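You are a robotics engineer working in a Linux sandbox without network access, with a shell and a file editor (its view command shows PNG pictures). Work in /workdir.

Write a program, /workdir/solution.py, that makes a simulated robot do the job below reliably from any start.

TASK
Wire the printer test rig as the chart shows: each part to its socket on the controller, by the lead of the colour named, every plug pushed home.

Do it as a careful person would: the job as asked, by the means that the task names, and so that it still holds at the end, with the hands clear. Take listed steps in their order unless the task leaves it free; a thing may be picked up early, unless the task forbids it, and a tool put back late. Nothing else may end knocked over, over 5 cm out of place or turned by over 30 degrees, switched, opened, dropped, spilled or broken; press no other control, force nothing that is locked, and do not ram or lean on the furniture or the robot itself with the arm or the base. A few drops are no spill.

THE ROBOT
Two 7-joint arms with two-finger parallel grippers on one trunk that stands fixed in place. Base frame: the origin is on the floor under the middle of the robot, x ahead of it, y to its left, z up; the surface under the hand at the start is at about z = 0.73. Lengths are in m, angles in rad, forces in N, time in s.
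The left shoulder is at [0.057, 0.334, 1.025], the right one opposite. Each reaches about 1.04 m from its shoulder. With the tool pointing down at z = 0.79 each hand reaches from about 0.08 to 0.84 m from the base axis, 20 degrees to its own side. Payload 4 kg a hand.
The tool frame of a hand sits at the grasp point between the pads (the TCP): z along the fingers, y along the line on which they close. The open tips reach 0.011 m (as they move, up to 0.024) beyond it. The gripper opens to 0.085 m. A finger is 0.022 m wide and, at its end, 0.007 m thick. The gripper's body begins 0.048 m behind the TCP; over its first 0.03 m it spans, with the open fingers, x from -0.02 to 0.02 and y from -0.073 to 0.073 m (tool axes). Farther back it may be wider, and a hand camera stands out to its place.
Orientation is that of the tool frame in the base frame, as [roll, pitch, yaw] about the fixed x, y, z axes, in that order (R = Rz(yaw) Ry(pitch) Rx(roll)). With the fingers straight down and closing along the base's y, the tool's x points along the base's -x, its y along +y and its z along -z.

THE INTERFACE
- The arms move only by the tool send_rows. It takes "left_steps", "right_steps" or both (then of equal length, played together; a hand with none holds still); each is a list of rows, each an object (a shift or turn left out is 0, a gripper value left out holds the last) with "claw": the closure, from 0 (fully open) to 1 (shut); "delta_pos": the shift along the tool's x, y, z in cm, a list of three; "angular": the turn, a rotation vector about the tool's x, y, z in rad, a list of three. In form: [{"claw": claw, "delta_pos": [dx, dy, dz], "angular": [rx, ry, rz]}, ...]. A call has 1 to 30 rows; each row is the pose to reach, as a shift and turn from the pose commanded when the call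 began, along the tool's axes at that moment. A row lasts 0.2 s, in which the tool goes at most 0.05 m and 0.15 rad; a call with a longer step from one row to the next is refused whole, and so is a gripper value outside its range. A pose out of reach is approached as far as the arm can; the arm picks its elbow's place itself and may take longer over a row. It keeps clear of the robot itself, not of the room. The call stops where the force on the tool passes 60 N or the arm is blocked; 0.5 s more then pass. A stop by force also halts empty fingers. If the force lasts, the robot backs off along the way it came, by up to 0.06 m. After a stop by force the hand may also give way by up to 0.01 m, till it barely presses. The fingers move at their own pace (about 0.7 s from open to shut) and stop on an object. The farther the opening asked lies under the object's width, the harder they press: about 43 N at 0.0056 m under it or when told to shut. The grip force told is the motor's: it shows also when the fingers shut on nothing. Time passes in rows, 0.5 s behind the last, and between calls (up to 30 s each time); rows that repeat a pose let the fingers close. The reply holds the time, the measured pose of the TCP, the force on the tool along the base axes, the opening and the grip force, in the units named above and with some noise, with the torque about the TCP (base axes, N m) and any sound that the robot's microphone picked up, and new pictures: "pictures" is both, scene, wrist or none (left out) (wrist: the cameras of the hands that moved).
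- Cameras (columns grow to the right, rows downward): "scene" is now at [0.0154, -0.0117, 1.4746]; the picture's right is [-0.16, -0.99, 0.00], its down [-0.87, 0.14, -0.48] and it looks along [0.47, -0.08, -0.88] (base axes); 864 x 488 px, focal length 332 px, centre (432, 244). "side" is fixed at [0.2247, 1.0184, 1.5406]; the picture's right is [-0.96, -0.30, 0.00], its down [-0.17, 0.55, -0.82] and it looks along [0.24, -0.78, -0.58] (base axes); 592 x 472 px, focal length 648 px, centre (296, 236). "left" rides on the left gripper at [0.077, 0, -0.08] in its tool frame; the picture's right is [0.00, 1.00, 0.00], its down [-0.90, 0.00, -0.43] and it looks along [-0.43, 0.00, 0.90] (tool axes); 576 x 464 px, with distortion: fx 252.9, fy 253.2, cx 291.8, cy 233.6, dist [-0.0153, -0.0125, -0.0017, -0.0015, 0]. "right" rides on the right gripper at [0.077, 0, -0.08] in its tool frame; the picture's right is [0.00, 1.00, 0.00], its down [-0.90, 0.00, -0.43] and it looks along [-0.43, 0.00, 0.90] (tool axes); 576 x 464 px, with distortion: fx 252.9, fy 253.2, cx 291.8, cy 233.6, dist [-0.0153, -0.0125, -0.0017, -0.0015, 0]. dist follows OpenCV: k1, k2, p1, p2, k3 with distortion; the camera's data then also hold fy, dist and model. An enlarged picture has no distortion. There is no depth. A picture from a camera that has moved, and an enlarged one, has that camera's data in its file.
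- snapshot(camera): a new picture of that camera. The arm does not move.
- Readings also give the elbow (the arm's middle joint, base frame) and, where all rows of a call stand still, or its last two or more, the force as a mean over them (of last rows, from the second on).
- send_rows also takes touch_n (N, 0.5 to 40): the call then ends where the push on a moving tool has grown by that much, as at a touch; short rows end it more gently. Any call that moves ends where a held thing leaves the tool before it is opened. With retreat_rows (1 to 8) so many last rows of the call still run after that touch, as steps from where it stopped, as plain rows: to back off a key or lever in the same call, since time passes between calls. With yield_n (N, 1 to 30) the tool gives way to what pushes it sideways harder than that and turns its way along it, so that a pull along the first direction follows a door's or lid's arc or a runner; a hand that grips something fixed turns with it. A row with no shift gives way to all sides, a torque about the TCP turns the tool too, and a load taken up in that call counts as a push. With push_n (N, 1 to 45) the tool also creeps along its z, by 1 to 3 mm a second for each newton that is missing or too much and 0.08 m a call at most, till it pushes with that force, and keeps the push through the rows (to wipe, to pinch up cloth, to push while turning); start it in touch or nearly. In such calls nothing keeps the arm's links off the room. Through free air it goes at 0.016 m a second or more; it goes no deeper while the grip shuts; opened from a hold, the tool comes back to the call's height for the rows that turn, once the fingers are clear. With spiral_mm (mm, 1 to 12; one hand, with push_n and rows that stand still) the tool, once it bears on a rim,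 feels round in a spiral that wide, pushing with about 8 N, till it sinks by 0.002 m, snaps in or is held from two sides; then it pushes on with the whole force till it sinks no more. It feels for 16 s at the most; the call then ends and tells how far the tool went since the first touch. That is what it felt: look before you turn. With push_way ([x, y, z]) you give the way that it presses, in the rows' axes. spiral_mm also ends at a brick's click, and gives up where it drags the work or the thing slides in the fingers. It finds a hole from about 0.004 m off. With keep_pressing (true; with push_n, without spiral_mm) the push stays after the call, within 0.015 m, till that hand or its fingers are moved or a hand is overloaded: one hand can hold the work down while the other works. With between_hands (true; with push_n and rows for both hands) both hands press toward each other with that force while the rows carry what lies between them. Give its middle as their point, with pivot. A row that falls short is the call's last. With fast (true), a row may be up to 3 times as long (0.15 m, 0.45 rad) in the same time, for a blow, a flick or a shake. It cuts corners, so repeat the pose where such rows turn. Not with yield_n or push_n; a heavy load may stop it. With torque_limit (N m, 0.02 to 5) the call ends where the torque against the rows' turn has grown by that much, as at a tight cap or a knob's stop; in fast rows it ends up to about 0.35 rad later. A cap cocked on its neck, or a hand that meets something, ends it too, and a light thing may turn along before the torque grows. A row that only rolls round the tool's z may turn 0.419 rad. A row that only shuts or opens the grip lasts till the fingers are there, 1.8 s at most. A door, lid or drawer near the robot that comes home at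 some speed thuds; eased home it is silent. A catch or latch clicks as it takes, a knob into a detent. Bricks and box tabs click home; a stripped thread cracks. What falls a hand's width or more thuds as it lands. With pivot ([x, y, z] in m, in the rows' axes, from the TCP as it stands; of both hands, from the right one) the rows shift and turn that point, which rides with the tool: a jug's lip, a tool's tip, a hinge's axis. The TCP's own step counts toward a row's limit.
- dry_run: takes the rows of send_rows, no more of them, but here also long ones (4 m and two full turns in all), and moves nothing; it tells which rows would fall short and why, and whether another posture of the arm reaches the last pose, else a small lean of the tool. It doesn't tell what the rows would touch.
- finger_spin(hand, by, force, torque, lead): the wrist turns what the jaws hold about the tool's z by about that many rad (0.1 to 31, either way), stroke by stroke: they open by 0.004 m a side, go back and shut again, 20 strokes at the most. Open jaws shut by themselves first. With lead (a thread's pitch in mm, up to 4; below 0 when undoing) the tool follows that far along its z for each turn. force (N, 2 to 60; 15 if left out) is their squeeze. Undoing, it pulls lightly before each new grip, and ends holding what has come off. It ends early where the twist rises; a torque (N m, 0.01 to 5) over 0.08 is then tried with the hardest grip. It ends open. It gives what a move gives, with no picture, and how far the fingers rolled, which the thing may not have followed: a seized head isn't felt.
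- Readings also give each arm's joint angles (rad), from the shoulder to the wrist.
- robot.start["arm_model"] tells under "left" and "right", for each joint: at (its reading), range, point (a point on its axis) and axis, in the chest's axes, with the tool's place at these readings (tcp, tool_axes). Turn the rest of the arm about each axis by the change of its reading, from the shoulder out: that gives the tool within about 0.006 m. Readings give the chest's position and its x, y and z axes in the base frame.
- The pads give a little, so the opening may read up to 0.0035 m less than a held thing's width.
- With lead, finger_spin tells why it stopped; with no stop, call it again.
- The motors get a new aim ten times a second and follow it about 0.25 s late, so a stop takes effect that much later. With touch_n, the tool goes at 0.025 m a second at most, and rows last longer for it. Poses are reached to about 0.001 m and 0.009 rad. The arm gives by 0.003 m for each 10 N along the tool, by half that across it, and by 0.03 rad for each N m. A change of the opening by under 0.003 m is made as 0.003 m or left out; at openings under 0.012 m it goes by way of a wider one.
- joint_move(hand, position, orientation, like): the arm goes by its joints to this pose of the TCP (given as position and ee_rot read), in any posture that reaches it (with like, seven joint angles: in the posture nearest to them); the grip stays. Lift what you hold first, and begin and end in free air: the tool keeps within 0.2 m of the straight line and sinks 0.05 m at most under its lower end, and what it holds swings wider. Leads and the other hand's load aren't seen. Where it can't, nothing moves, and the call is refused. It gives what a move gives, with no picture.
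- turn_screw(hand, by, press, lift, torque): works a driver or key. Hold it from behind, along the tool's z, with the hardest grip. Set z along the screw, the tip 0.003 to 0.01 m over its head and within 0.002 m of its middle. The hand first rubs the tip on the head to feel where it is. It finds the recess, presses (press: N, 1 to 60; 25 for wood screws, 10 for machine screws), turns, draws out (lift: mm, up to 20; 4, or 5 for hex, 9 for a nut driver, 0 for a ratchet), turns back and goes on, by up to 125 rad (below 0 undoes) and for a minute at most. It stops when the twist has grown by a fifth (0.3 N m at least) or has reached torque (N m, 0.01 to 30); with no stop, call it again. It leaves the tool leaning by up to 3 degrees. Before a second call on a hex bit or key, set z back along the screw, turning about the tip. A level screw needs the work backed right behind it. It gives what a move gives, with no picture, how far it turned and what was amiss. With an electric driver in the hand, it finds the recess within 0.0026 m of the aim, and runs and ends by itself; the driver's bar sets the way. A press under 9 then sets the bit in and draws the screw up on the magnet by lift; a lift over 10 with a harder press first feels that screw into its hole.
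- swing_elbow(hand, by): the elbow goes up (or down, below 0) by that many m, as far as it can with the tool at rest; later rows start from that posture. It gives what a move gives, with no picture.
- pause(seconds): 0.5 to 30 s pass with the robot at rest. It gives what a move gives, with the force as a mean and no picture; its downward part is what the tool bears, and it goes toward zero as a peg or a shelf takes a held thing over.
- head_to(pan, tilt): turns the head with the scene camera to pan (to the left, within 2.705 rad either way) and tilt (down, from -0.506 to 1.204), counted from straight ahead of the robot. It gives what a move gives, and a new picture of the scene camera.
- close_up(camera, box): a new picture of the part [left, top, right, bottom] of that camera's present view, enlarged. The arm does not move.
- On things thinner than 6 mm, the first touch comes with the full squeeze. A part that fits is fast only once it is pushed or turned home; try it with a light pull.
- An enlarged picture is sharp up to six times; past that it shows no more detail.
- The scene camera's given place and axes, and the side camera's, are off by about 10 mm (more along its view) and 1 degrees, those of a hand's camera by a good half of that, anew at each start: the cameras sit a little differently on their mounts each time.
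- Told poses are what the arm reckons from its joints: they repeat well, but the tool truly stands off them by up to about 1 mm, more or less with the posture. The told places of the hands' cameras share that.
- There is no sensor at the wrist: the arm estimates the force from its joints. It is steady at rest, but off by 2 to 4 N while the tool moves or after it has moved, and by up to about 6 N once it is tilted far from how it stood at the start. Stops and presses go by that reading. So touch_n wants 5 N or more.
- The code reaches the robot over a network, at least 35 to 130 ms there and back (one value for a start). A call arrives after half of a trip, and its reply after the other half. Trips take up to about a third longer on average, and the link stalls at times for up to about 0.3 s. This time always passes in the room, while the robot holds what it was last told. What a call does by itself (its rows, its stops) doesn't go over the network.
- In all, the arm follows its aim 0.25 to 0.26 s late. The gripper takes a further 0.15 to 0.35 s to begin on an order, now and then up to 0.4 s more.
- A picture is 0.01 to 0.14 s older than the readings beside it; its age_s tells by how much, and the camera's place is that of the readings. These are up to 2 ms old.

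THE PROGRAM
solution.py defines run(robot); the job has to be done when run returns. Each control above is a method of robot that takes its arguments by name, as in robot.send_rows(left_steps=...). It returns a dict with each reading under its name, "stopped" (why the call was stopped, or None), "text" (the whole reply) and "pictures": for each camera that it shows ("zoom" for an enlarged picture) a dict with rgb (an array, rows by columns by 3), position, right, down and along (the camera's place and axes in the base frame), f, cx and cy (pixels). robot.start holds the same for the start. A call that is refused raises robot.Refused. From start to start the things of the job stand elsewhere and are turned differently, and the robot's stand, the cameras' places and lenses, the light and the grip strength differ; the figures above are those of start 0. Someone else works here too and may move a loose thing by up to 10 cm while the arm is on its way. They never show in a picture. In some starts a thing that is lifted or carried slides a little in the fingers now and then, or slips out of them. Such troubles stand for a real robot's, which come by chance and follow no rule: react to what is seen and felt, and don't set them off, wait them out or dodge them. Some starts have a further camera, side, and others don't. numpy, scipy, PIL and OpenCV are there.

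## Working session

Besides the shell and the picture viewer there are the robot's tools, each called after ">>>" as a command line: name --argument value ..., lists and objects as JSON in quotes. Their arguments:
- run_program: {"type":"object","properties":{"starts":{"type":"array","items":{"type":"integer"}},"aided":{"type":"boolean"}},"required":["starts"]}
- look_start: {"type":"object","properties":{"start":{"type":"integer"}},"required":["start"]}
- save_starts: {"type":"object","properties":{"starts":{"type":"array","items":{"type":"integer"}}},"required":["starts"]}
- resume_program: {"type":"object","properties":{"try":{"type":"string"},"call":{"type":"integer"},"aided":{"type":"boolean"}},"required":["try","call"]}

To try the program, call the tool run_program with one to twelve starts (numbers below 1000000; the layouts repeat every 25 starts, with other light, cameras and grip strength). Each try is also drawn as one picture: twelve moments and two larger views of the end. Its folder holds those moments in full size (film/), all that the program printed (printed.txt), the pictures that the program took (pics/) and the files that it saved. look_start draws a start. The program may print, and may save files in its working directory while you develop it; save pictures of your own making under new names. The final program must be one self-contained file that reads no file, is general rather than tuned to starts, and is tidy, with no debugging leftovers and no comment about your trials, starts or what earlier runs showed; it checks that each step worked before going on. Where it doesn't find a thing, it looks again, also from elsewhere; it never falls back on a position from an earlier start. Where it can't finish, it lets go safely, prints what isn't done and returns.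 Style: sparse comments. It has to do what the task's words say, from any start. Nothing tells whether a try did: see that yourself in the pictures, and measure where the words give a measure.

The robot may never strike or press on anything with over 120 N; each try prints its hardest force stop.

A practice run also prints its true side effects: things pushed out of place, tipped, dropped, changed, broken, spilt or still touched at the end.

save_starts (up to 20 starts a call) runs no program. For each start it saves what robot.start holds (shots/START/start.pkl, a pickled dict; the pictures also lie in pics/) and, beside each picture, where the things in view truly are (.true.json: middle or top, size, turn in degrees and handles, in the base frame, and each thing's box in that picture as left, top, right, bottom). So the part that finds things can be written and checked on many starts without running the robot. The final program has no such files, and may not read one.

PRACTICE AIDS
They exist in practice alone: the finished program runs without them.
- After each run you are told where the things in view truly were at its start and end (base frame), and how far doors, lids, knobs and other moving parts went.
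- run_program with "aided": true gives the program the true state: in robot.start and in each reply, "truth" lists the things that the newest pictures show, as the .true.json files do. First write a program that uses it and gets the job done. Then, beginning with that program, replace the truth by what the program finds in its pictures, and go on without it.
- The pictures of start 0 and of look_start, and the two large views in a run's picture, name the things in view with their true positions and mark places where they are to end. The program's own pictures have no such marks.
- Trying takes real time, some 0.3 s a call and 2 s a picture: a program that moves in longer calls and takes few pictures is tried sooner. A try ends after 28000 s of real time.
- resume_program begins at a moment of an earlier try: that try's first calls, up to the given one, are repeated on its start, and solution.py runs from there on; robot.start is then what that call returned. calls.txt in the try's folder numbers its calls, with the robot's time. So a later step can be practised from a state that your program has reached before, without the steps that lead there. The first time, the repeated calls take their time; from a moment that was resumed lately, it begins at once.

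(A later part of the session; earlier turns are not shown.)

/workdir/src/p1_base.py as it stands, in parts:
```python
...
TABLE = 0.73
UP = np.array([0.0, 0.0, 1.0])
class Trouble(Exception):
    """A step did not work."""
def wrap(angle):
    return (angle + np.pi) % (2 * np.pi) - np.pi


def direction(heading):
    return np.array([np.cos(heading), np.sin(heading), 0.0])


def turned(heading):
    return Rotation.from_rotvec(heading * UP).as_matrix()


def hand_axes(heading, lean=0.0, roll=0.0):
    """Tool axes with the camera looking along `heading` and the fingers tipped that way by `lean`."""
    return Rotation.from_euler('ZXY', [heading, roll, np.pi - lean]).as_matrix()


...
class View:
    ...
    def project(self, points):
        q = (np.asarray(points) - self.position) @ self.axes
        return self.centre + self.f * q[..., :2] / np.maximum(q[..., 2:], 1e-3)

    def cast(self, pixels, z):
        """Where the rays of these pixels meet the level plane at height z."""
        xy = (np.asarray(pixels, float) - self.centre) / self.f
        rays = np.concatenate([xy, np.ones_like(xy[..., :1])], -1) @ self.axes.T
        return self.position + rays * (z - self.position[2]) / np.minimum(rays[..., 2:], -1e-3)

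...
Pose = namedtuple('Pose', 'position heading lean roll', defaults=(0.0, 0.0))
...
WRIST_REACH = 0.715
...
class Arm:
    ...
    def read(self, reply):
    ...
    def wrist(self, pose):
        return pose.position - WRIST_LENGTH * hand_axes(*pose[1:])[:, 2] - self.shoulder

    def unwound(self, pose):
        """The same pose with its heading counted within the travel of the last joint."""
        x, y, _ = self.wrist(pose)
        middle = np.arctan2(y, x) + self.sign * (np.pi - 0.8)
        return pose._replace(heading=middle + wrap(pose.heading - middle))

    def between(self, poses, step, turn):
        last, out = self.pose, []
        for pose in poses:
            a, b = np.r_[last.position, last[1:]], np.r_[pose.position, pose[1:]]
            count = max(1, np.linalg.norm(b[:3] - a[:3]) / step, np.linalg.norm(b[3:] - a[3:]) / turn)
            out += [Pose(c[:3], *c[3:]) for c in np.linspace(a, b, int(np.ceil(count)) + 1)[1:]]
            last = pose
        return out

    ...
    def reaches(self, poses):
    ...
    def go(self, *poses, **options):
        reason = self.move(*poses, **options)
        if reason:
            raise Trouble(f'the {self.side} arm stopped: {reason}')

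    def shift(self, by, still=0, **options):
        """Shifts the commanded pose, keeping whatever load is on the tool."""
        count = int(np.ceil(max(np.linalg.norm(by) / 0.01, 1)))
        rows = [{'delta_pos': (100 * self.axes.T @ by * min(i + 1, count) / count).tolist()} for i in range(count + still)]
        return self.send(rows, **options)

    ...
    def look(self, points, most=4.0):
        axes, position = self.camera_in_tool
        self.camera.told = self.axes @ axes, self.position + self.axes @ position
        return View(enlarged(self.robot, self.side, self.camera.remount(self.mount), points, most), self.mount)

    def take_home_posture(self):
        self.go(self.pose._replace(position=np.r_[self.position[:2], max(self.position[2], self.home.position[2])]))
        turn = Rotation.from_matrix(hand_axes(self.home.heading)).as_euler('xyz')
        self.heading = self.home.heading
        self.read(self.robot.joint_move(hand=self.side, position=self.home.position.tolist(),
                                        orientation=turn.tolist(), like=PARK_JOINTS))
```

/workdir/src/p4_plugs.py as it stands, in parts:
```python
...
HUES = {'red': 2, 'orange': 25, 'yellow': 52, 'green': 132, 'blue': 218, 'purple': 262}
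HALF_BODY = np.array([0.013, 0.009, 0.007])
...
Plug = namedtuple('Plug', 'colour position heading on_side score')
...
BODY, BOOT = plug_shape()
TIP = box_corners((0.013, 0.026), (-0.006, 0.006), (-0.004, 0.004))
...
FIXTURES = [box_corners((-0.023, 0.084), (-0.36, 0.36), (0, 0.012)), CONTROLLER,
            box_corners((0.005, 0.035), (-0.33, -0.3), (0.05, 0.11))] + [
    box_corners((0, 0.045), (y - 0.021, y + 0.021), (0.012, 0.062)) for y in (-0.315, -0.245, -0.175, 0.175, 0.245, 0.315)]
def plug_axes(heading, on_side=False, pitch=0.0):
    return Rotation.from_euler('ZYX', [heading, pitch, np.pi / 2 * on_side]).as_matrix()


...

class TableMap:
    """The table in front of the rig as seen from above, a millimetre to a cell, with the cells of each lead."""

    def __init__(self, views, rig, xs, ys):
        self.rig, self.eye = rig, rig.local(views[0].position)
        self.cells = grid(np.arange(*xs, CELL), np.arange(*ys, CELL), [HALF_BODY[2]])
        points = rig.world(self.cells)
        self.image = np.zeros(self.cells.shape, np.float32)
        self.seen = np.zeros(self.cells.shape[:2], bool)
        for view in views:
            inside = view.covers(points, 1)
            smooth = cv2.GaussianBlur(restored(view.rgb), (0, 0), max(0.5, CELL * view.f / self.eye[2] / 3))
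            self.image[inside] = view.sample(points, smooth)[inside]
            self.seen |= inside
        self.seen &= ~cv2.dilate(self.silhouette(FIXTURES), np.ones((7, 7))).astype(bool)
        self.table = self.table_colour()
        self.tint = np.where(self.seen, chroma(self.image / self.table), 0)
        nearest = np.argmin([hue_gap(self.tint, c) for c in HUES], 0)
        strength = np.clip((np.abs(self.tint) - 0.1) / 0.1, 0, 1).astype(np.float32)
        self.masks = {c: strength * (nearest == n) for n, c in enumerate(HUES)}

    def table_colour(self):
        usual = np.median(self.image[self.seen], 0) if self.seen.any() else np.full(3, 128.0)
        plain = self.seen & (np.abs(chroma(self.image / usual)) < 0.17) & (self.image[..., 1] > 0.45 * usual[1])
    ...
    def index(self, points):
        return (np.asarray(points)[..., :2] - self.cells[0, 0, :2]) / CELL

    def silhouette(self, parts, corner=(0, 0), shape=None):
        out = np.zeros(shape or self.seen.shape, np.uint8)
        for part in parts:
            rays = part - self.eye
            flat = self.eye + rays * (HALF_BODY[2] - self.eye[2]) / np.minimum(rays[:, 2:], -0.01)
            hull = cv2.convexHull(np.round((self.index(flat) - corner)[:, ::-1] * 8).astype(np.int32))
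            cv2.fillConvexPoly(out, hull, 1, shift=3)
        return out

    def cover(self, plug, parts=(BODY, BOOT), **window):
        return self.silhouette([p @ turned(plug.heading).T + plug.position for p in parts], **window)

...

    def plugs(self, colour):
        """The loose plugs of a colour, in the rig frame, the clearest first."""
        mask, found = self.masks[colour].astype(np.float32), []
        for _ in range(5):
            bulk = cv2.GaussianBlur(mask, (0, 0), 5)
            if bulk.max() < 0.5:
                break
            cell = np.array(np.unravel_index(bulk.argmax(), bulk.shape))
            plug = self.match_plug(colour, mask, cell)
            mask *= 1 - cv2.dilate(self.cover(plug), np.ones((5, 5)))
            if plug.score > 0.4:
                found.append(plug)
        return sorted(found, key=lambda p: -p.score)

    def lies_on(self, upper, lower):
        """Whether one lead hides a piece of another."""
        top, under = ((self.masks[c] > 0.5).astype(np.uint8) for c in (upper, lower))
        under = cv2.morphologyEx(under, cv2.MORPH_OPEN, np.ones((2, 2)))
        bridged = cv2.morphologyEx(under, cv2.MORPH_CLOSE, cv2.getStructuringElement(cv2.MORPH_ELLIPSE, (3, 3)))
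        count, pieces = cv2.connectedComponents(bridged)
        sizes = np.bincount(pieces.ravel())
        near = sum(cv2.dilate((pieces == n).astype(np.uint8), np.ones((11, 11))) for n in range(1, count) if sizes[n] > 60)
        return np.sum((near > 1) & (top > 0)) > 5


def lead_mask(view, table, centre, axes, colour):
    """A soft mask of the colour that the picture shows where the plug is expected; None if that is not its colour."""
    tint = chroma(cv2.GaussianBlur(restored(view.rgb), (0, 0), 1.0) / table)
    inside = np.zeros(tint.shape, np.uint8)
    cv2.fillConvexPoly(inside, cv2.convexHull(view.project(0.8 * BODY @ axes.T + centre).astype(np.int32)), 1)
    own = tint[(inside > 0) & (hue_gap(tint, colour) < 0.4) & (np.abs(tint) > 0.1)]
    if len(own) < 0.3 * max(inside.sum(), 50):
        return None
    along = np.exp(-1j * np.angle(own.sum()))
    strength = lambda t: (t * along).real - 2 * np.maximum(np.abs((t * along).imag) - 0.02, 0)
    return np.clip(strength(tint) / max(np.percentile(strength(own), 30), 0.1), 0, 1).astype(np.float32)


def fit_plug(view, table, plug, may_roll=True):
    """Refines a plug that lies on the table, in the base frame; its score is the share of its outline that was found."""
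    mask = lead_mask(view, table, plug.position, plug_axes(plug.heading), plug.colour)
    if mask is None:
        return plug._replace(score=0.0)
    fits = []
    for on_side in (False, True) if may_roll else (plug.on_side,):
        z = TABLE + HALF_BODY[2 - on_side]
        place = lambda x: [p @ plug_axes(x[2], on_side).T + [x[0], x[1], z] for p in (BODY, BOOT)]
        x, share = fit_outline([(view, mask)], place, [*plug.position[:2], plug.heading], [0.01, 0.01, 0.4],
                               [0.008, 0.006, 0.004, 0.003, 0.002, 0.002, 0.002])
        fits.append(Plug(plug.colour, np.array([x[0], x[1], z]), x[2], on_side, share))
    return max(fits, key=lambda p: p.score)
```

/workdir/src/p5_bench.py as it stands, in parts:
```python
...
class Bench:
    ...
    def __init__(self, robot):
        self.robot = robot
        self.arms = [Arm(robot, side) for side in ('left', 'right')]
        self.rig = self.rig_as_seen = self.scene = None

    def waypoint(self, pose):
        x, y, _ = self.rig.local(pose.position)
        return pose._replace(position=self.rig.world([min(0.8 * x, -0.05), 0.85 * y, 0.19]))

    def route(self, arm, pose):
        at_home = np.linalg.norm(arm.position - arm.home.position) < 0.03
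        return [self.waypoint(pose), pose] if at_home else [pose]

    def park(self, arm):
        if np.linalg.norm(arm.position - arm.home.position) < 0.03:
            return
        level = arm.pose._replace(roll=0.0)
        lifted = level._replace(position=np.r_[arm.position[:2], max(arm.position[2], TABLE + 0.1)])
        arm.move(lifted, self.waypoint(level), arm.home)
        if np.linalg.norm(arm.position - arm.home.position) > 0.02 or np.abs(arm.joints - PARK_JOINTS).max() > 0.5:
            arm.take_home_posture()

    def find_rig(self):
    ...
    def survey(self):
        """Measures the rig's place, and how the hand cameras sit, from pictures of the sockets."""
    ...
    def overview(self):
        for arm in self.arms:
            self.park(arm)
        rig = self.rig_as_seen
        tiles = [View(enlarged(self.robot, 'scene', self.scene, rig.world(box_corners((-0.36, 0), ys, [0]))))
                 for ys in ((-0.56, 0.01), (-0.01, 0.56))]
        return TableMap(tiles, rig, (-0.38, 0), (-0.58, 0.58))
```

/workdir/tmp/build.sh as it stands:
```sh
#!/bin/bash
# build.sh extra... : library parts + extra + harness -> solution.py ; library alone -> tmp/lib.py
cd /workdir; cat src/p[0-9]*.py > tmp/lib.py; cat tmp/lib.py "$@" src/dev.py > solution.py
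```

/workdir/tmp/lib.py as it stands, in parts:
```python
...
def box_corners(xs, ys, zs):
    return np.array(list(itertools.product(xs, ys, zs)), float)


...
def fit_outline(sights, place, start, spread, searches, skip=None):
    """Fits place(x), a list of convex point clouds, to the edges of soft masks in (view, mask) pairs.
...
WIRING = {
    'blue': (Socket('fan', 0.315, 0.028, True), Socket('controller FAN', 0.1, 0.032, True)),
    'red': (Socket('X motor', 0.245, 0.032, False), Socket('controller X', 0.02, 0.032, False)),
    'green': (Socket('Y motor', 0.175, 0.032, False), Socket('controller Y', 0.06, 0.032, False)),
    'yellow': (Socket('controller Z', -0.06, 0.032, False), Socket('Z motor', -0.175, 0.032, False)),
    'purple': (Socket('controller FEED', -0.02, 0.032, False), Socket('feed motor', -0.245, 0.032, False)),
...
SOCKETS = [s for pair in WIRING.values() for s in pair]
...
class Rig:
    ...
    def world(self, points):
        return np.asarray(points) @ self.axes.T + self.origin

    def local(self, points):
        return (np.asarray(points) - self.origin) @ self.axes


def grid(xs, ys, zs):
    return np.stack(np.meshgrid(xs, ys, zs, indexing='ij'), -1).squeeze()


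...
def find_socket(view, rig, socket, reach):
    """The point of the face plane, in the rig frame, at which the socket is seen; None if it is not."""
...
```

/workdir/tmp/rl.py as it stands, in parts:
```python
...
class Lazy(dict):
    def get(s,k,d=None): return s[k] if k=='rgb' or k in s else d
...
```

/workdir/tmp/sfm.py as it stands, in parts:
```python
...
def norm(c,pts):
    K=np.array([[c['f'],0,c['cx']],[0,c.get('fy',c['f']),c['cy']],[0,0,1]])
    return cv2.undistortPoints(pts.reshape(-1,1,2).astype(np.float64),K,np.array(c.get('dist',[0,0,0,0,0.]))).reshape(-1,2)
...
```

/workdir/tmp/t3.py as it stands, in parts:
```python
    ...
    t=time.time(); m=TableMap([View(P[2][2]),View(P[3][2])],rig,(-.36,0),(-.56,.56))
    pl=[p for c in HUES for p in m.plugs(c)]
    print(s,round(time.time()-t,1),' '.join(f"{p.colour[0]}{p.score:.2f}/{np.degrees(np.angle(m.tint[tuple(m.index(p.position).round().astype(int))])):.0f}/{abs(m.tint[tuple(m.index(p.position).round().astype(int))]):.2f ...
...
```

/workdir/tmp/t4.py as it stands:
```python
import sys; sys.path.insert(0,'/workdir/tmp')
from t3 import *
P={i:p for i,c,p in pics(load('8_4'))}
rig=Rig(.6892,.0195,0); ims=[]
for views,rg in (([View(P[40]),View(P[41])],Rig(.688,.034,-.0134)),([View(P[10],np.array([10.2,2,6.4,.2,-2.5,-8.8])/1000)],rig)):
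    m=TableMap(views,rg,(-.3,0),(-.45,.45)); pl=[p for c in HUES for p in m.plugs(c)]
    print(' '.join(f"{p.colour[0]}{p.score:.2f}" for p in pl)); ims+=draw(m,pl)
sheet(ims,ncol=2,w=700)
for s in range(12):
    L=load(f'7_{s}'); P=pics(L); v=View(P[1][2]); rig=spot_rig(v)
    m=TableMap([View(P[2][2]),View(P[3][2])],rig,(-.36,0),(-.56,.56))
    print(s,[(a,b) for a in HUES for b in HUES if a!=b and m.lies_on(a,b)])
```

```bash
cd /workdir; python3 - <<'E'
s=open('src/p4_plugs.py').read()
s=s.replace("def __init__(self, views, rig, xs, ys):","def __init__(self, views, rig, xs, ys, seated=()):")
s=s.replace("        self.seen &= ~cv2.dilate(self.silhouette(FIXTURES), np.ones((7, 7))).astype(bool)\n",
"        fixtures = FIXTURES + [1.15 * BODY + seat(s) for s in seated]\n        self.seen &= ~cv2.dilate(self.silhouette(fixtures), np.ones((7, 7))).astype(bool)\n")
s=s.replace("""        self.masks = {c: strength * (nearest == n) for n, c in enumerate(HUES)}
""","""        self.masks = {c: strength * (nearest == n) for n, c in enumerate(HUES)}
        self.leads = {c: large_pieces(m > 0.5) > 0 for c, m in self.masks.items()}
        self.plugs = {c: self.find_plugs(c) for c in HUES}
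""")
s=s.replace("    def plugs(self, colour):","    def find_plugs(self, colour):")
a=s.index("    def lies_on"); b=s.index("def lead_mask")
s=s[:a]+'''    def traps(self, upper, lower):
        """Whether one lead lies on another so that a plug of the lower one is caught inside its loop."""
        pieces, top = large_pieces(self.leads[lower]), self.leads[upper]
        near = sum(cv2.dilate((pieces == n).astype(np.uint8), np.ones((11, 11))) for n in np.unique(pieces)[1:])
        if np.sum((near > 1) & top) < 6:
            return False
        hull = cv2.convexHull(np.argwhere(top).astype(np.float32))
        return any(cv2.pointPolygonTest(hull, self.index(p.position).tolist(), True) > -10 for p in self.plugs[lower])

    def room_beside(self, plug):
        """How far it is from the plug's axis to the next plug, and to the next cable: (left, right) for each."""
        others = [p for plugs in self.plugs.values() for p in plugs if np.linalg.norm(p.position - plug.position) > 0.012]
        solid = sum((self.cover(p, (BODY, BOOT, TIP)) for p in others), np.zeros(self.seen.shape)) > 0
        foreign = np.any([m for c, m in self.leads.items() if c != plug.colour], 0)
        own = self.leads[plug.colour] & ~cv2.dilate(self.cover(plug), np.ones((11, 11))).astype(bool)
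        along, across, _ = np.moveaxis((self.cells - plug.position) @ turned(plug.heading), -1, 0)
        beside = np.abs(along + 0.002) < 0.015
        return [np.array([np.min(side * across[cells & beside & (side * across > -0.002)], initial=0.06) for side in (1, -1)])
                for cells in (solid, foreign | own)]


'''+s[b:]
s=s.replace('''class TableMap:''','''def seat(socket):
    return np.array([-HALF_BODY[0], socket.y, socket.z])


def large_pieces(mask):
    pieces = cv2.connectedComponents(cv2.morphologyEx(mask.astype(np.uint8), cv2.MORPH_OPEN, np.ones((2, 2))))[1]
    return np.where(np.bincount(pieces.ravel())[pieces] > 70, pieces, 0)


class TableMap:''')
open('src/p4_plugs.py','w').write(s)

s=open('src/p5_bench.py').read()
s=s.replace("""        x, y, _ = self.rig.local(pose.position)
        return pose._replace(position=self.rig.world([min(0.8 * x, -0.05), 0.85 * y, 0.19]))""",
"""        x, y, _ = self.rig.local(0.8 * pose.position + 0.2 * arm.home.position)
        return pose._replace(position=self.rig.world([min(x, -0.05), y, 0.19]))""")
s=s.replace("def waypoint(self, pose)","def waypoint(self, arm, pose)").replace("self.waypoint(pose)","self.waypoint(arm, pose)").replace("self.waypoint(level)","self.waypoint(arm, level)")
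s=s.replace("        self.rig = self.rig_as_seen = self.scene = None\n","        self.rig = self.rig_as_seen = self.scene = None\n        self.seated = set()\n")
s=s.replace("(-0.38, 0), (-0.58, 0.58))","(-0.38, 0), (-0.58, 0.58), self.seated)")
s+='''    def map_around(self, arm, point, half):
        """The table round a point of the rig frame, by the hand camera."""
        view = arm.look(self.rig.world(point + box_corners((-half, half), (-half, half), [0])))
        x, y, _ = point
        return view, TableMap([view], self.rig, (x - half, min(x + half, 0)), (y - half, y + half), self.seated)

'''
open('src/p5_bench.py','w').write(s)
E
cat > src/p6_hand.py <<'E'

# ---------------------------------------------------------------- handling plugs

Grip = namedtuple('Grip', 'arm heading lean reversed')
Hold = namedtuple('Hold', 'grip plug table offset')

CARRY_HEIGHT = 0.062
STAND_OFF = 0.04
LOW_TIPS, HIGH_TIPS = 0.002, 0.0055
INSERT_LEANS = (0.0, 0.1, 0.2, 0.3, 0.4, 0.5)
OTHER_LEANS = (0.0, 0.15, -0.15, 0.3, -0.3, -0.45, 0.45)


def grasp_offset(lean, tips=LOW_TIPS):
    """From the middle of a plug lying flat to the TCP, in axes along the hand's heading."""
    height = tips + 0.0244 * np.cos(lean) + 0.011 * abs(np.sin(lean))
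    return np.array([-(height - 0.009) * np.tan(lean) - 0.002, 0, height - HALF_BODY[2]])


def raised(pose, by):
    return pose._replace(position=pose.position + by * UP)


def withdrawn(pose, by):
    return pose._replace(position=pose.position - by * hand_axes(*pose[1:])[:, 2])


class Handler(Bench):
    """Moves one plug at a time, to a free spot or into its socket. Points and plugs are in the rig frame."""

    def hand_at(self, grip, point, offset, turn=0.0):
        """The hand's pose for a plug at `point`, turned by `turn` since it was gripped."""
        heading = grip.heading + turn
        return Pose(self.rig.world(point) + turned(heading) @ offset, heading, grip.lean)

    def turn_to_rig(self, grip):
        return wrap(self.rig.heading - grip.heading + np.pi * grip.reversed)

    def choose_grip(self, plug, goal, inserting):
        """The most upright grip with which one arm can take the plug and bring it to the goal, facing the rig."""
        options = []
        twists = (0, 0.2, -0.2, 0.38, -0.38) + (() if inserting else (np.pi,))
        for arm, lean, twist in itertools.product(self.arms, INSERT_LEANS if inserting else OTHER_LEANS, twists):
            heading = arm.unwound(Pose(self.rig.world(plug.position), self.rig.heading + plug.heading + twist, lean)).heading
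            grip, offset = Grip(arm, heading, lean, twist > 1), grasp_offset(lean)
            take = self.hand_at(grip, plug.position, offset)
            put = self.hand_at(grip, goal + [0.01 * inserting, 0, 0], offset, self.turn_to_rig(grip))
            over = self.hand_at(grip, [min(goal[0], -STAND_OFF), goal[1], CARRY_HEIGHT], offset, self.turn_to_rig(grip))
            path = self.route(arm, withdrawn(take, 0.085)) + [take, raised(take, 0.055), over, put]
            stretch = max(np.linalg.norm(arm.wrist(p)) for p in path)
            cramp = max(abs(p.heading - arm.middle_heading(p)) for p in (take, put))
            if stretch < WRIST_REACH and cramp < np.pi:
                effort = abs(lean) + 1.5 * min(abs(twist), 0.6) + 6 * max(stretch - 0.68, 0) + max(cramp - 2.6, 0)
                options.append((effort + 0.1 * stretch, grip, path))
        options.sort(key=lambda option: option[0])
        return next((grip for _, grip, path in options[:8] if grip.arm.reaches(path)), None)

    def sight(self, grip, plug, partner):
        """Hovers over the plug and makes sure that it still lies where it was seen."""
        arm = grip.arm
        hover = withdrawn(self.hand_at(grip, plug.position, grasp_offset(grip.lean)), 0.085)
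        arm.go(*self.route(arm, hover), opening=0.085)
        view, near = self.map_around(arm, plug.position, 0.11)
        found = near.plugs[plug.colour]
        same = [p for p in found if np.linalg.norm(p.position - plug.position) < 0.02 and abs(wrap(p.heading - plug.heading)) < 0.6]
        if not same:
            raise Trouble(f'the {plug.colour} plug is not where it was seen')
        if partner is not None and near.shows(partner) and all(np.linalg.norm(p.position - partner.position) > 0.03 for p in found):
            raise Trouble(f'the {plug.colour} lead has moved')
        table = near.table[tuple(near.index(same[0].position).astype(int))]
        return fit_plug(view, self.rig, table, same[0]), table, near

    def view_plug(self, arm, point):
        return arm.look(self.rig.world(point + box_corners((-0.032, 0.032), (-0.03, 0.03), [0])))

    def pick(self, grip, plug, partner):
        arm = grip.arm
        twist = wrap(grip.heading - self.rig.heading - plug.heading)
        plug, table, near = self.sight(grip, plug, partner)
        grip = grip._replace(heading=grip.heading + wrap(self.rig.heading + plug.heading + twist - grip.heading))
        arm.go(raised(self.hand_at(grip, plug.position, grasp_offset(grip.lean)), 0.04))
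        plug = fit_plug(self.view_plug(arm, plug.position), self.rig, table, plug)
        to_plugs, to_cables = near.room_beside(plug)
        print(f'  pick {plug.colour} {plug.position[:2].round(4)} h {plug.heading:.2f} side {plug.on_side} score {plug.score:.2f} room {to_plugs.round(3)} {to_cables.round(3)} {arm.side} lean {grip.lean} twist {twist:.2f}')
        if plug.score < 0.5:
            raise Trouble(f'the {plug.colour} plug was not made out')
        width = 0.018 * abs(np.cos(twist)) + 0.026 * abs(np.sin(twist))
        opening = np.clip(2 * (min(to_plugs.min(), to_cables.min()) - 0.0095), width + 0.007, width + 0.013)
        tips = HIGH_TIPS if to_cables.min() < opening / 2 + 0.008 else LOW_TIPS
        grip = grip._replace(heading=grip.heading + wrap(self.rig.heading + plug.heading + twist - grip.heading))
        take = self.hand_at(grip, plug.position, grasp_offset(grip.lean, tips))
        arm.go(raised(take, 0.022), opening=opening)
        arm.grip(opening)
        if arm.move(take, touch_n=6) and arm.position[2] > take.position[2] + 0.003:
            arm.move(raised(take, 0.04))
            raise Trouble(f'the fingers met something beside the {plug.colour} plug')
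        arm.grip(0.0)
        gripped = plug._replace(heading=wrap(arm.heading - self.rig.heading + np.pi * grip.reversed))
        gripped = fit_plug(self.view_plug(arm, plug.position), self.rig, table, gripped, may_roll=False)
        offset = (arm.position - self.rig.world(gripped.position)) @ turned(arm.heading)
        print(f'  grip open {arm.opening} tips {tips} err {((arm.position - take.position) * 1000).round(1)} F {arm.force} offset {((offset - grasp_offset(grip.lean, tips)) * 1000).round(1)} score {gripped.score:.2f} dh {wrap(gripped.heading + self.rig.heading - arm.heading):.3f}')
        if not 0.011 < arm.opening < 0.0205 or gripped.score < 0.4:
            self.let_go(arm)
            raise Trouble(f'the {plug.colour} plug was not gripped')
        return Hold(grip, gripped, table, offset)

    def let_go(self, arm):
        arm.grip(0.028)
        arm.move(raised(arm.pose, 0.05))

    def holding(self, hold, point):
        return self.hand_at(hold.grip, point, hold.offset, self.turn_to_rig(hold.grip))

    def carry(self, hold, point):
        arm = hold.grip.arm
        start = raised(arm.pose, CARRY_HEIGHT - HALF_BODY[2])
        reason = arm.move(start, step=0.02) or arm.move(self.holding(hold, [*point[:2], CARRY_HEIGHT]), touch_n=10)
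        print('  carried', reason, arm.force, arm.opening)
        if arm.opening < 0.011:
            raise Trouble(f'the {hold.plug.colour} plug slipped out of the fingers')
        if reason:
            self.put_back(hold)
            raise Trouble(f'the {hold.plug.colour} lead was held up on the way')

    def put_back(self, hold):
        arm = hold.grip.arm
        taken = self.hand_at(hold.grip, hold.plug.position, hold.offset)
        arm.move(raised(taken, CARRY_HEIGHT - HALF_BODY[2]), step=0.02)
        self.set_down(arm, taken)

    def set_down(self, arm, pose):
        arm.move(raised(pose, 0.015), step=0.02)
        arm.move(raised(pose, 0.0007), touch_n=5)
        self.let_go(arm)

    def lay(self, hold, spot):
        self.carry(hold, spot)
        self.set_down(hold.grip.arm, self.holding(hold, [*spot[:2], hold.plug.position[2]]))

    def line_up(self, hold, socket):
        """Holds the plug before its socket and measures both in one picture. Returns the hole and the hold as seen."""
        arm, stand = hold.grip.arm, np.array([-STAND_OFF, socket.y, socket.z])
        arm.go(self.holding(hold, stand), step=0.015)
        view = self.view_plug(arm, stand + [0.01, 0, 0])
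        hole = np.array([0, socket.y, socket.z])
        seen = find_socket(view, self.rig, socket, 0.006)
        if seen is not None:
            hole = self.rig.local(view.cast(view.project(self.rig.world(seen)), TABLE + socket.z))
        middle = arm.position - turned(arm.heading) @ hold.offset
        mask = lead_mask(view, hold.table, middle, plug_axes(arm.heading), hold.plug.colour)
        if mask is not None:
            place = lambda x: [p @ plug_axes(arm.heading + x[4], False, x[3]).T + middle + turned(arm.heading) @ x[:3] for p in (BODY, BOOT)]
            x, share = fit_outline([(view, mask)], place, np.zeros(5), [0.004, 0.002, 0.0002, 0.01, 0.03], [0.006, 0.004, 0.003, 0.002, 0.002])
            print(f'  line up {socket.name} seen {seen is not None} hole {((hole - [0, socket.y, socket.z]) * 1000).round(1)} slid {(x * 1000).round(1)} share {share:.2f}')
        return hole, hold

    def press(self, arm, socket, gap):
        """Pushes straight ahead in short steps. Returns whether the plug snapped in, and how deep it went."""
        forward, length = direction(self.rig.heading), 0.01 if socket.round else 0.013
        start, rest, depth, load, sent, log = arm.position, arm.force, -gap, 0.0, 0.0, []
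        snapped = False
        while not snapped and sent < 0.05 and load < 45 and (depth > 0.004 or load < 14):
            step = 0.004 if load < 4 and 0.003 < depth < length - 0.006 else 0.002
            snapped = 'snap' in arm.shift(forward * step, still=2)['text']
            sent += step
            depth, load = (arm.position - start) @ forward - gap, (rest - arm.force) @ forward
            log.append(f'{depth * 1000:.1f}/{load:.0f}')
        print('  press', socket.name, snapped, ' '.join(log), ((arm.force - rest) @ self.rig.axes).round(0))
        arm.shift(-forward * max(sent - gap - depth - 0.001, 0), still=1)
        return snapped, depth

    def insert(self, hold, socket):
        arm = hold.grip.arm
        self.carry(hold, [-STAND_OFF, socket.y])
        hole, hold = self.line_up(hold, socket)
        gap = 0.002
        before = hole - [HALF_BODY[0] + (0.01 if socket.round else 0.013) + gap, 0, 0]
        for dy, dz in ((0, 0), (0, 2.5), (0, -2.5), (2.5, 0), (-2.5, 0), (0, 5), (0, -5)):
            pose = self.holding(hold, before + [0, dy / 1000, dz / 1000])
            arm.go(pose, step=0.01)
            arm.go(pose)
            snapped, depth = self.press(arm, socket, gap)
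            if snapped or depth > 0.006:
                self.seated.add(socket)
                self.let_go(arm)
                return
            arm.shift(-direction(self.rig.heading) * 0.006)
        arm.move(self.holding(hold, [-STAND_OFF, socket.y, CARRY_HEIGHT]), step=0.02)
        self.put_back(hold)
        raise Trouble(f'the {hold.plug.colour} plug did not go into the {socket.name} socket')

E
cat > src/p7_plan.py <<'E'

# ---------------------------------------------------------------- the job

CABLE = 0.31
SPAN = 0.25
SPOTS = grid(np.arange(-0.24, -0.069, 0.01), np.arange(-0.44, 0.441, 0.01), [HALF_BODY[2]])


def boot(position, heading=0.0):
    return (position - 0.021 * direction(heading))[..., :2]


def under_arc(colour, points):
    """How deep points lie inside the bow that this lead will make when it is plugged in; 0 outside."""
    left, right = (s.y for s in WIRING[colour])
    half, sag = (left - right) / 2, 0.48 * np.sqrt(CABLE ** 2 - (left - right) ** 2)
    across = np.abs(points[..., 1] - (left + right) / 2) / (half + 0.035)
    back = np.maximum(-points[..., 0] - 0.034, 0) / (sag + 0.035)
    return np.maximum(1 - (across ** 3 + back ** 3) ** (1 / 3), 0)


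class Job(Handler):
    def __init__(self, robot):
        super().__init__(robot)
        self.map, self.ends, self.current = None, {}, None

    def loose_ends(self, colour):
        """The lead's loose plugs by the socket that each is to go to."""
        free = [s for s in WIRING[colour] if s not in self.seated]
        plugs = self.map.plugs[colour][:len(free)]
        if len(plugs) == 2:
            left = np.cross(UP, sum(direction(p.heading) for p in plugs) + direction(0))
            plugs.sort(key=lambda p: -p.position @ left)
        return dict(zip(free, plugs)) if len(plugs) == len(free) else None

    def partner(self, colour, socket):
        other = next(s for s in WIRING[colour] if s != socket)
        return self.ends[colour].get(other) or Plug(colour, seat(other), 0.0, False, 1.0), other in self.seated

    def move(self, colour, socket, goal, inserting):
        plug = self.ends[colour][socket]
        grip = self.choose_grip(plug, goal, inserting)
        if grip is None:
            return False
        print(f'{colour} plug for {socket.name}: from {plug.position[:2].round(3)} to {goal[:2].round(3)} {"insert" if inserting else "lay"} call {self.robot.n}')
        partner, fixed = self.partner(colour, socket)
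        hold = self.pick(grip, plug, None if fixed else partner)
        if inserting:
            self.insert(hold, socket)
        else:
            self.lay(hold, goal)
        return True

    def allowed(self, colour, socket, points):
        """Where this plug may go without tautening its cable or crossing its partner."""
        partner, fixed = self.partner(colour, socket)
        side = 1 if socket == WIRING[colour][0] else -1
        apart = np.linalg.norm(boot(points) - boot(partner.position, partner.heading), axis=-1)
        return (apart < SPAN) & (side * (points[..., 1] - partner.position[1]) > (-0.04 if fixed else 0.03))

    def crowding(self, colour, socket):
        """A cost for each spot, for what lies on or near it."""
        table, own = self.map, self.ends[colour][socket]
        cables = np.any([m for c, m in table.leads.items() if c != colour], 0) | ~table.seen
        plugs = sum((table.cover(p, (BODY, TIP, BOOT)) for ps in table.plugs.values() for p in ps if p is not own), 0 * table.seen) > 0
        at, cost = tuple(np.moveaxis(np.round(table.index(SPOTS)).astype(int), -1, 0)), 0
        for cells, back, ahead, side, price in ((cables, 24, 28, 26, 1), (cables, 32, 36, 36, 0.02), (plugs, 45, 36, 34, 1), (plugs, 90, 45, 48, 0.04)):
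            hit = cv2.dilate(cells.astype(np.uint8), np.ones((back + ahead + 1, 2 * side + 1)), anchor=(side, back))
            cost = cost + price * hit[at]
        return cost

    def walk(self, colour, cost_of, extra=None):
        """Lays one plug of the lead where `cost_of(socket, points)` falls the most. Returns whether it did."""
        options = []
        for socket, plug in self.ends[colour].items():
            now = cost_of(socket, plug.position) + (extra or {}).get(socket, 0)
            cost = cost_of(socket, SPOTS) + self.crowding(colour, socket) + 0.1 * np.linalg.norm(SPOTS - plug.position, axis=-1)
            cost[~self.allowed(colour, socket, SPOTS)] = np.inf
            for _ in range(8):
                spot = SPOTS.reshape(-1, 3)[cost.argmin()]
                options.append((cost.min() - now, socket, spot))
                cost[np.linalg.norm(SPOTS - spot, axis=-1) < 0.035] = np.inf
        options.sort(key=lambda option: option[0])
        return any(self.move(colour, socket, spot, False) for change, socket, spot in options if change < -0.01)

    def way_left(self, socket, points):
        """How far a plug at these points is from being ready for its socket."""
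        handy = np.zeros(np.shape(points)[:-1], bool)
        for arm, lean in itertools.product(self.arms, INSERT_LEANS[:4]):
            reach = lambda p: np.linalg.norm(arm.wrist(Pose(self.rig.world(p) + 0.07 * UP, self.rig.heading, lean)), axis=-1)
            handy |= np.maximum(reach(points), reach(seat(socket))) < WRIST_REACH - 0.005
        return np.abs(points[..., 1] - socket.y) + 0.25 * np.abs(points[..., 0] + 0.09) + 0.06 * ~handy

    def in_the_way(self, colour):
        return [c for c, ends in self.ends.items() if c != colour for p in (ends or {}).values() if under_arc(colour, p.position) > 0.05]

    def trappers(self, colour):
        return [c for c, ends in self.ends.items() if c != colour and ends and self.map.traps(c, colour)]

    def choose_lead(self):
        def effort(colour):
            travel = np.mean([abs(p.position[1] - s.y) for s, p in self.ends[colour].items()])
            blockers = self.in_the_way(colour)
            covered = 3 * len(self.trappers(colour)) + sum(1.5 * len(self.trappers(c)) for c in set(blockers))
            return len(blockers) + travel / 0.15 + covered + 10 * len(self.ends[colour])

        if not self.ends.get(self.current):
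            self.current = min((c for c, ends in self.ends.items() if ends), key=effort)
        return self.current

    def free_lead(self, colour):
        """Moves aside a lead that lies on this one."""
        ys = self.map.cells[self.map.leads[colour]][:, 1]
        for upper in self.trappers(colour):
            side = np.sign(self.map.cells[self.map.leads[upper]][:, 1].mean() - ys.mean())
            if self.walk(upper, lambda s, p: 3 * np.maximum(np.max(side * ys) + 0.05 - side * p[..., 1], 0)):
                return True
        return False

    def make_room(self, colour):
        """Moves a plug away from where this lead will lie."""
        for other in dict.fromkeys(self.in_the_way(colour)):
            waiting = [c for c, ends in self.ends.items() if ends and c not in (colour, other)]

            def cost(socket, points):
                inside = under_arc(colour, points)
                later = np.max([under_arc(c, points) for c in waiting + [colour]], 0)
                return 0.3 * (inside > 0) + 0.3 * inside + 0.05 * later + 0.08 * np.abs(points[..., 1] - socket.y)

            if self.free_lead(other) or self.walk(other, cost):
                return True
        return False

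    def advance(self, colour):
        hindered = {}
        for socket, plug in sorted(self.ends[colour].items(), key=lambda end: abs(end[1].position[1] - end[0].y)):
            if self.partner(colour, socket)[1] or self.allowed(colour, socket, seat(socket)):
                if self.move(colour, socket, seat(socket), True):
                    return True
                hindered[socket] = 0.15
        return self.walk(colour, self.way_left, hindered)

    def step(self):
        self.map = self.overview()
        self.ends = {colour: self.loose_ends(colour) for colour in WIRING}
        print('ends', {c: [(*p.position[:2].round(3).tolist(), round(float(p.heading), 1)) for p in e.values()] if e is not None else None for c, e in self.ends.items() if e != {}})
        colour = self.choose_lead()
        if not (self.free_lead(colour) or self.make_room(colour) or self.advance(colour)):
            raise Trouble(f'no move was found for the {colour} lead')

    def wire(self):
        for arm in self.arms:
            arm.take_home_posture()
        self.find_rig()
        self.survey()
        troubles = 0
        for _ in range(50):
            if len(self.seated) == len(SOCKETS) or troubles > 5:
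                break
            try:
                self.step()
            except Trouble as trouble:
                troubles += 1
                print('TROUBLE', trouble, 'call', self.robot.n)
        self.overview()
        print('seated', len(self.seated), 'troubles', troubles, 'moves', _)


def run(robot):
    Job(robot).wire()
E
python3 - <<'E'
s=open('/workdir/src/p1_base.py').read()
a=s.index("    def unwound"); b=s.index("    def between")
s=s[:a]+'''    def middle_heading(self, pose):
        """The heading that is about midway in the travel of the last joint, with the elbow out."""
        x, y, _ = self.wrist(pose)
        return np.arctan2(y, x) + self.sign * (np.pi - 0.65)

    def unwound(self, pose):
        middle = self.middle_heading(pose)
        return pose._replace(heading=middle + wrap(pose.heading - middle))

'''+s[b:]
open('/workdir/src/p1_base.py','w').write(s)
s=open('/workdir/src/p4_plugs.py').read()
a=s.index("def fit_plug")
s=s[:a]+'''def fit_plug(view, rig, table, plug, may_roll=True):
    """Refines a plug that lies on the table; its score becomes the share of its outline that was found."""
    mask = lead_mask(view, table, rig.world(plug.position), plug_axes(rig.heading + plug.heading), plug.colour)
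    if mask is None:
        return plug._replace(score=0.0)
    fits = []
    for on_side in (False, True) if may_roll else (plug.on_side,):
        z = HALF_BODY[2 - on_side]
        place = lambda x: [rig.world(p @ plug_axes(x[2], on_side).T + [x[0], x[1], z]) for p in (BODY, BOOT)]
        x, share = fit_outline([(view, mask)], place, [*plug.position[:2], plug.heading], [0.01, 0.01, 0.4],
                               [0.008, 0.006, 0.004, 0.003, 0.002, 0.002, 0.002])
        fits.append(Plug(plug.colour, np.array([x[0], x[1], z]), x[2], on_side, share))
    return max(fits, key=lambda p: p.score)

'''
s=s.replace("    def silhouette(self",'''    def shows(self, plug):
        cell = self.index(plug.position).astype(int)
        return bool(cell.min() >= 25 and np.all(cell + 25 < self.seen.shape) and self.seen[tuple(cell)])

    def silhouette(self''')
open('/workdir/src/p4_plugs.py','w').write(s)
E
sed -i 's/m.plugs(c)/m.plugs[c]/' tmp/t3.py tmp/t4.py; sed -i 's/lies_on/traps/' tmp/t4.py; tmp/build.sh; python3 tmp/t4.py | tail -12 | tr '\n' ' '
```

```text
0 [] 1 [('purple', 'yellow')] 2 [] 3 [] 4 [] 5 [] 6 [] 7 [] 8 [] 9 [] 10 [] 11 [] 
```

>>> run_program --starts '[0]'

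```text
start 0: the program ran to its end; ended at 773 s after 554 calls; force stops 0; side effects: none; picture: runs/012_start0/film.png
truly, at the start (base frame, m): blue test lead middle [0.53, -0.053, 0.733]; blue lead plug middle [0.629, -0.017, 0.737], turned -91.0 degrees; blue lead plug middle [0.627, -0.093, 0.737], turned -91.0 degrees; red test lead middle [0.476, 0.11, 0.733]; red lead plug middle [0.582, 0.128, 0.737], turned -101.0 degrees; red lead plug middle [0.567, 0.053, 0.737], turned -101.0 degrees; green test lead middle [0.426, 0.314, 0.733]; green lead plug middle [0.507, 0.384, 0.737], turned -70.0 degrees; green lead plug middle [0.533, 0.313, 0.737], turned -70.0 degrees; yellow test lead middle [0.516, -0.3, 0.733]; yellow lead plug middle [0.62, -0.275, 0.737], turned -97.0 degrees; yellow lead plug middle [0.61, -0.351, 0.737], turned -97.0 degrees; purple test lead middle [0.5, -0.185, 0.733]; purple lead plug middle [0.603, -0.158, 0.737], turned -97.0 degrees; purple lead plug middle [0.595, -0.234, 0.737], turned -97.0 degrees; orange test lead middle [0.437, 0.224, 0.733]
truly, at the end (base frame, m): blue test lead middle [0.448, 0.003, 0.739]; blue lead plug middle [0.569, 0.001, 0.738], turned -101.0 degrees; blue lead plug middle [0.51, -0.053, 0.737], turned -98.0 degrees; red test lead middle [0.598, 0.152, 0.746]; red lead plug middle [0.68, 0.264, 0.762], turned -90.0 degrees; red lead plug middle [0.679, 0.04, 0.762], turned -91.0 degrees; green test lead middle [0.582, 0.135, 0.749]; green lead plug middle [0.679, 0.194, 0.762], turned -88.0 degrees; green lead plug middle [0.679, 0.08, 0.762], turned -91.0 degrees; yellow test lead middle [0.583, -0.098, 0.747]; yellow lead plug middle [0.679, -0.04, 0.762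], turned -90.0 degrees; yellow lead plug middle [0.679, -0.155, 0.762], turned -90.0 degrees; purple test lead middle [0.599, -0.113, 0.746]; purple lead plug middle [0.679, 0.0, 0.762], turned -90.0 degrees; purple lead plug middle [0.679, -0.225, 0.762], turned -90.0 degrees; orange test lead middle [0.419, 0.129, 0.733]
seated 8 troubles 6 moves 21
```

```bash
cd /workdir; cut -c1-260 runs/009_start0/out.txt | grep -v '^ends' | head -120
```

```text
cut: runs/009_start0/out.txt: No such file or directory
```

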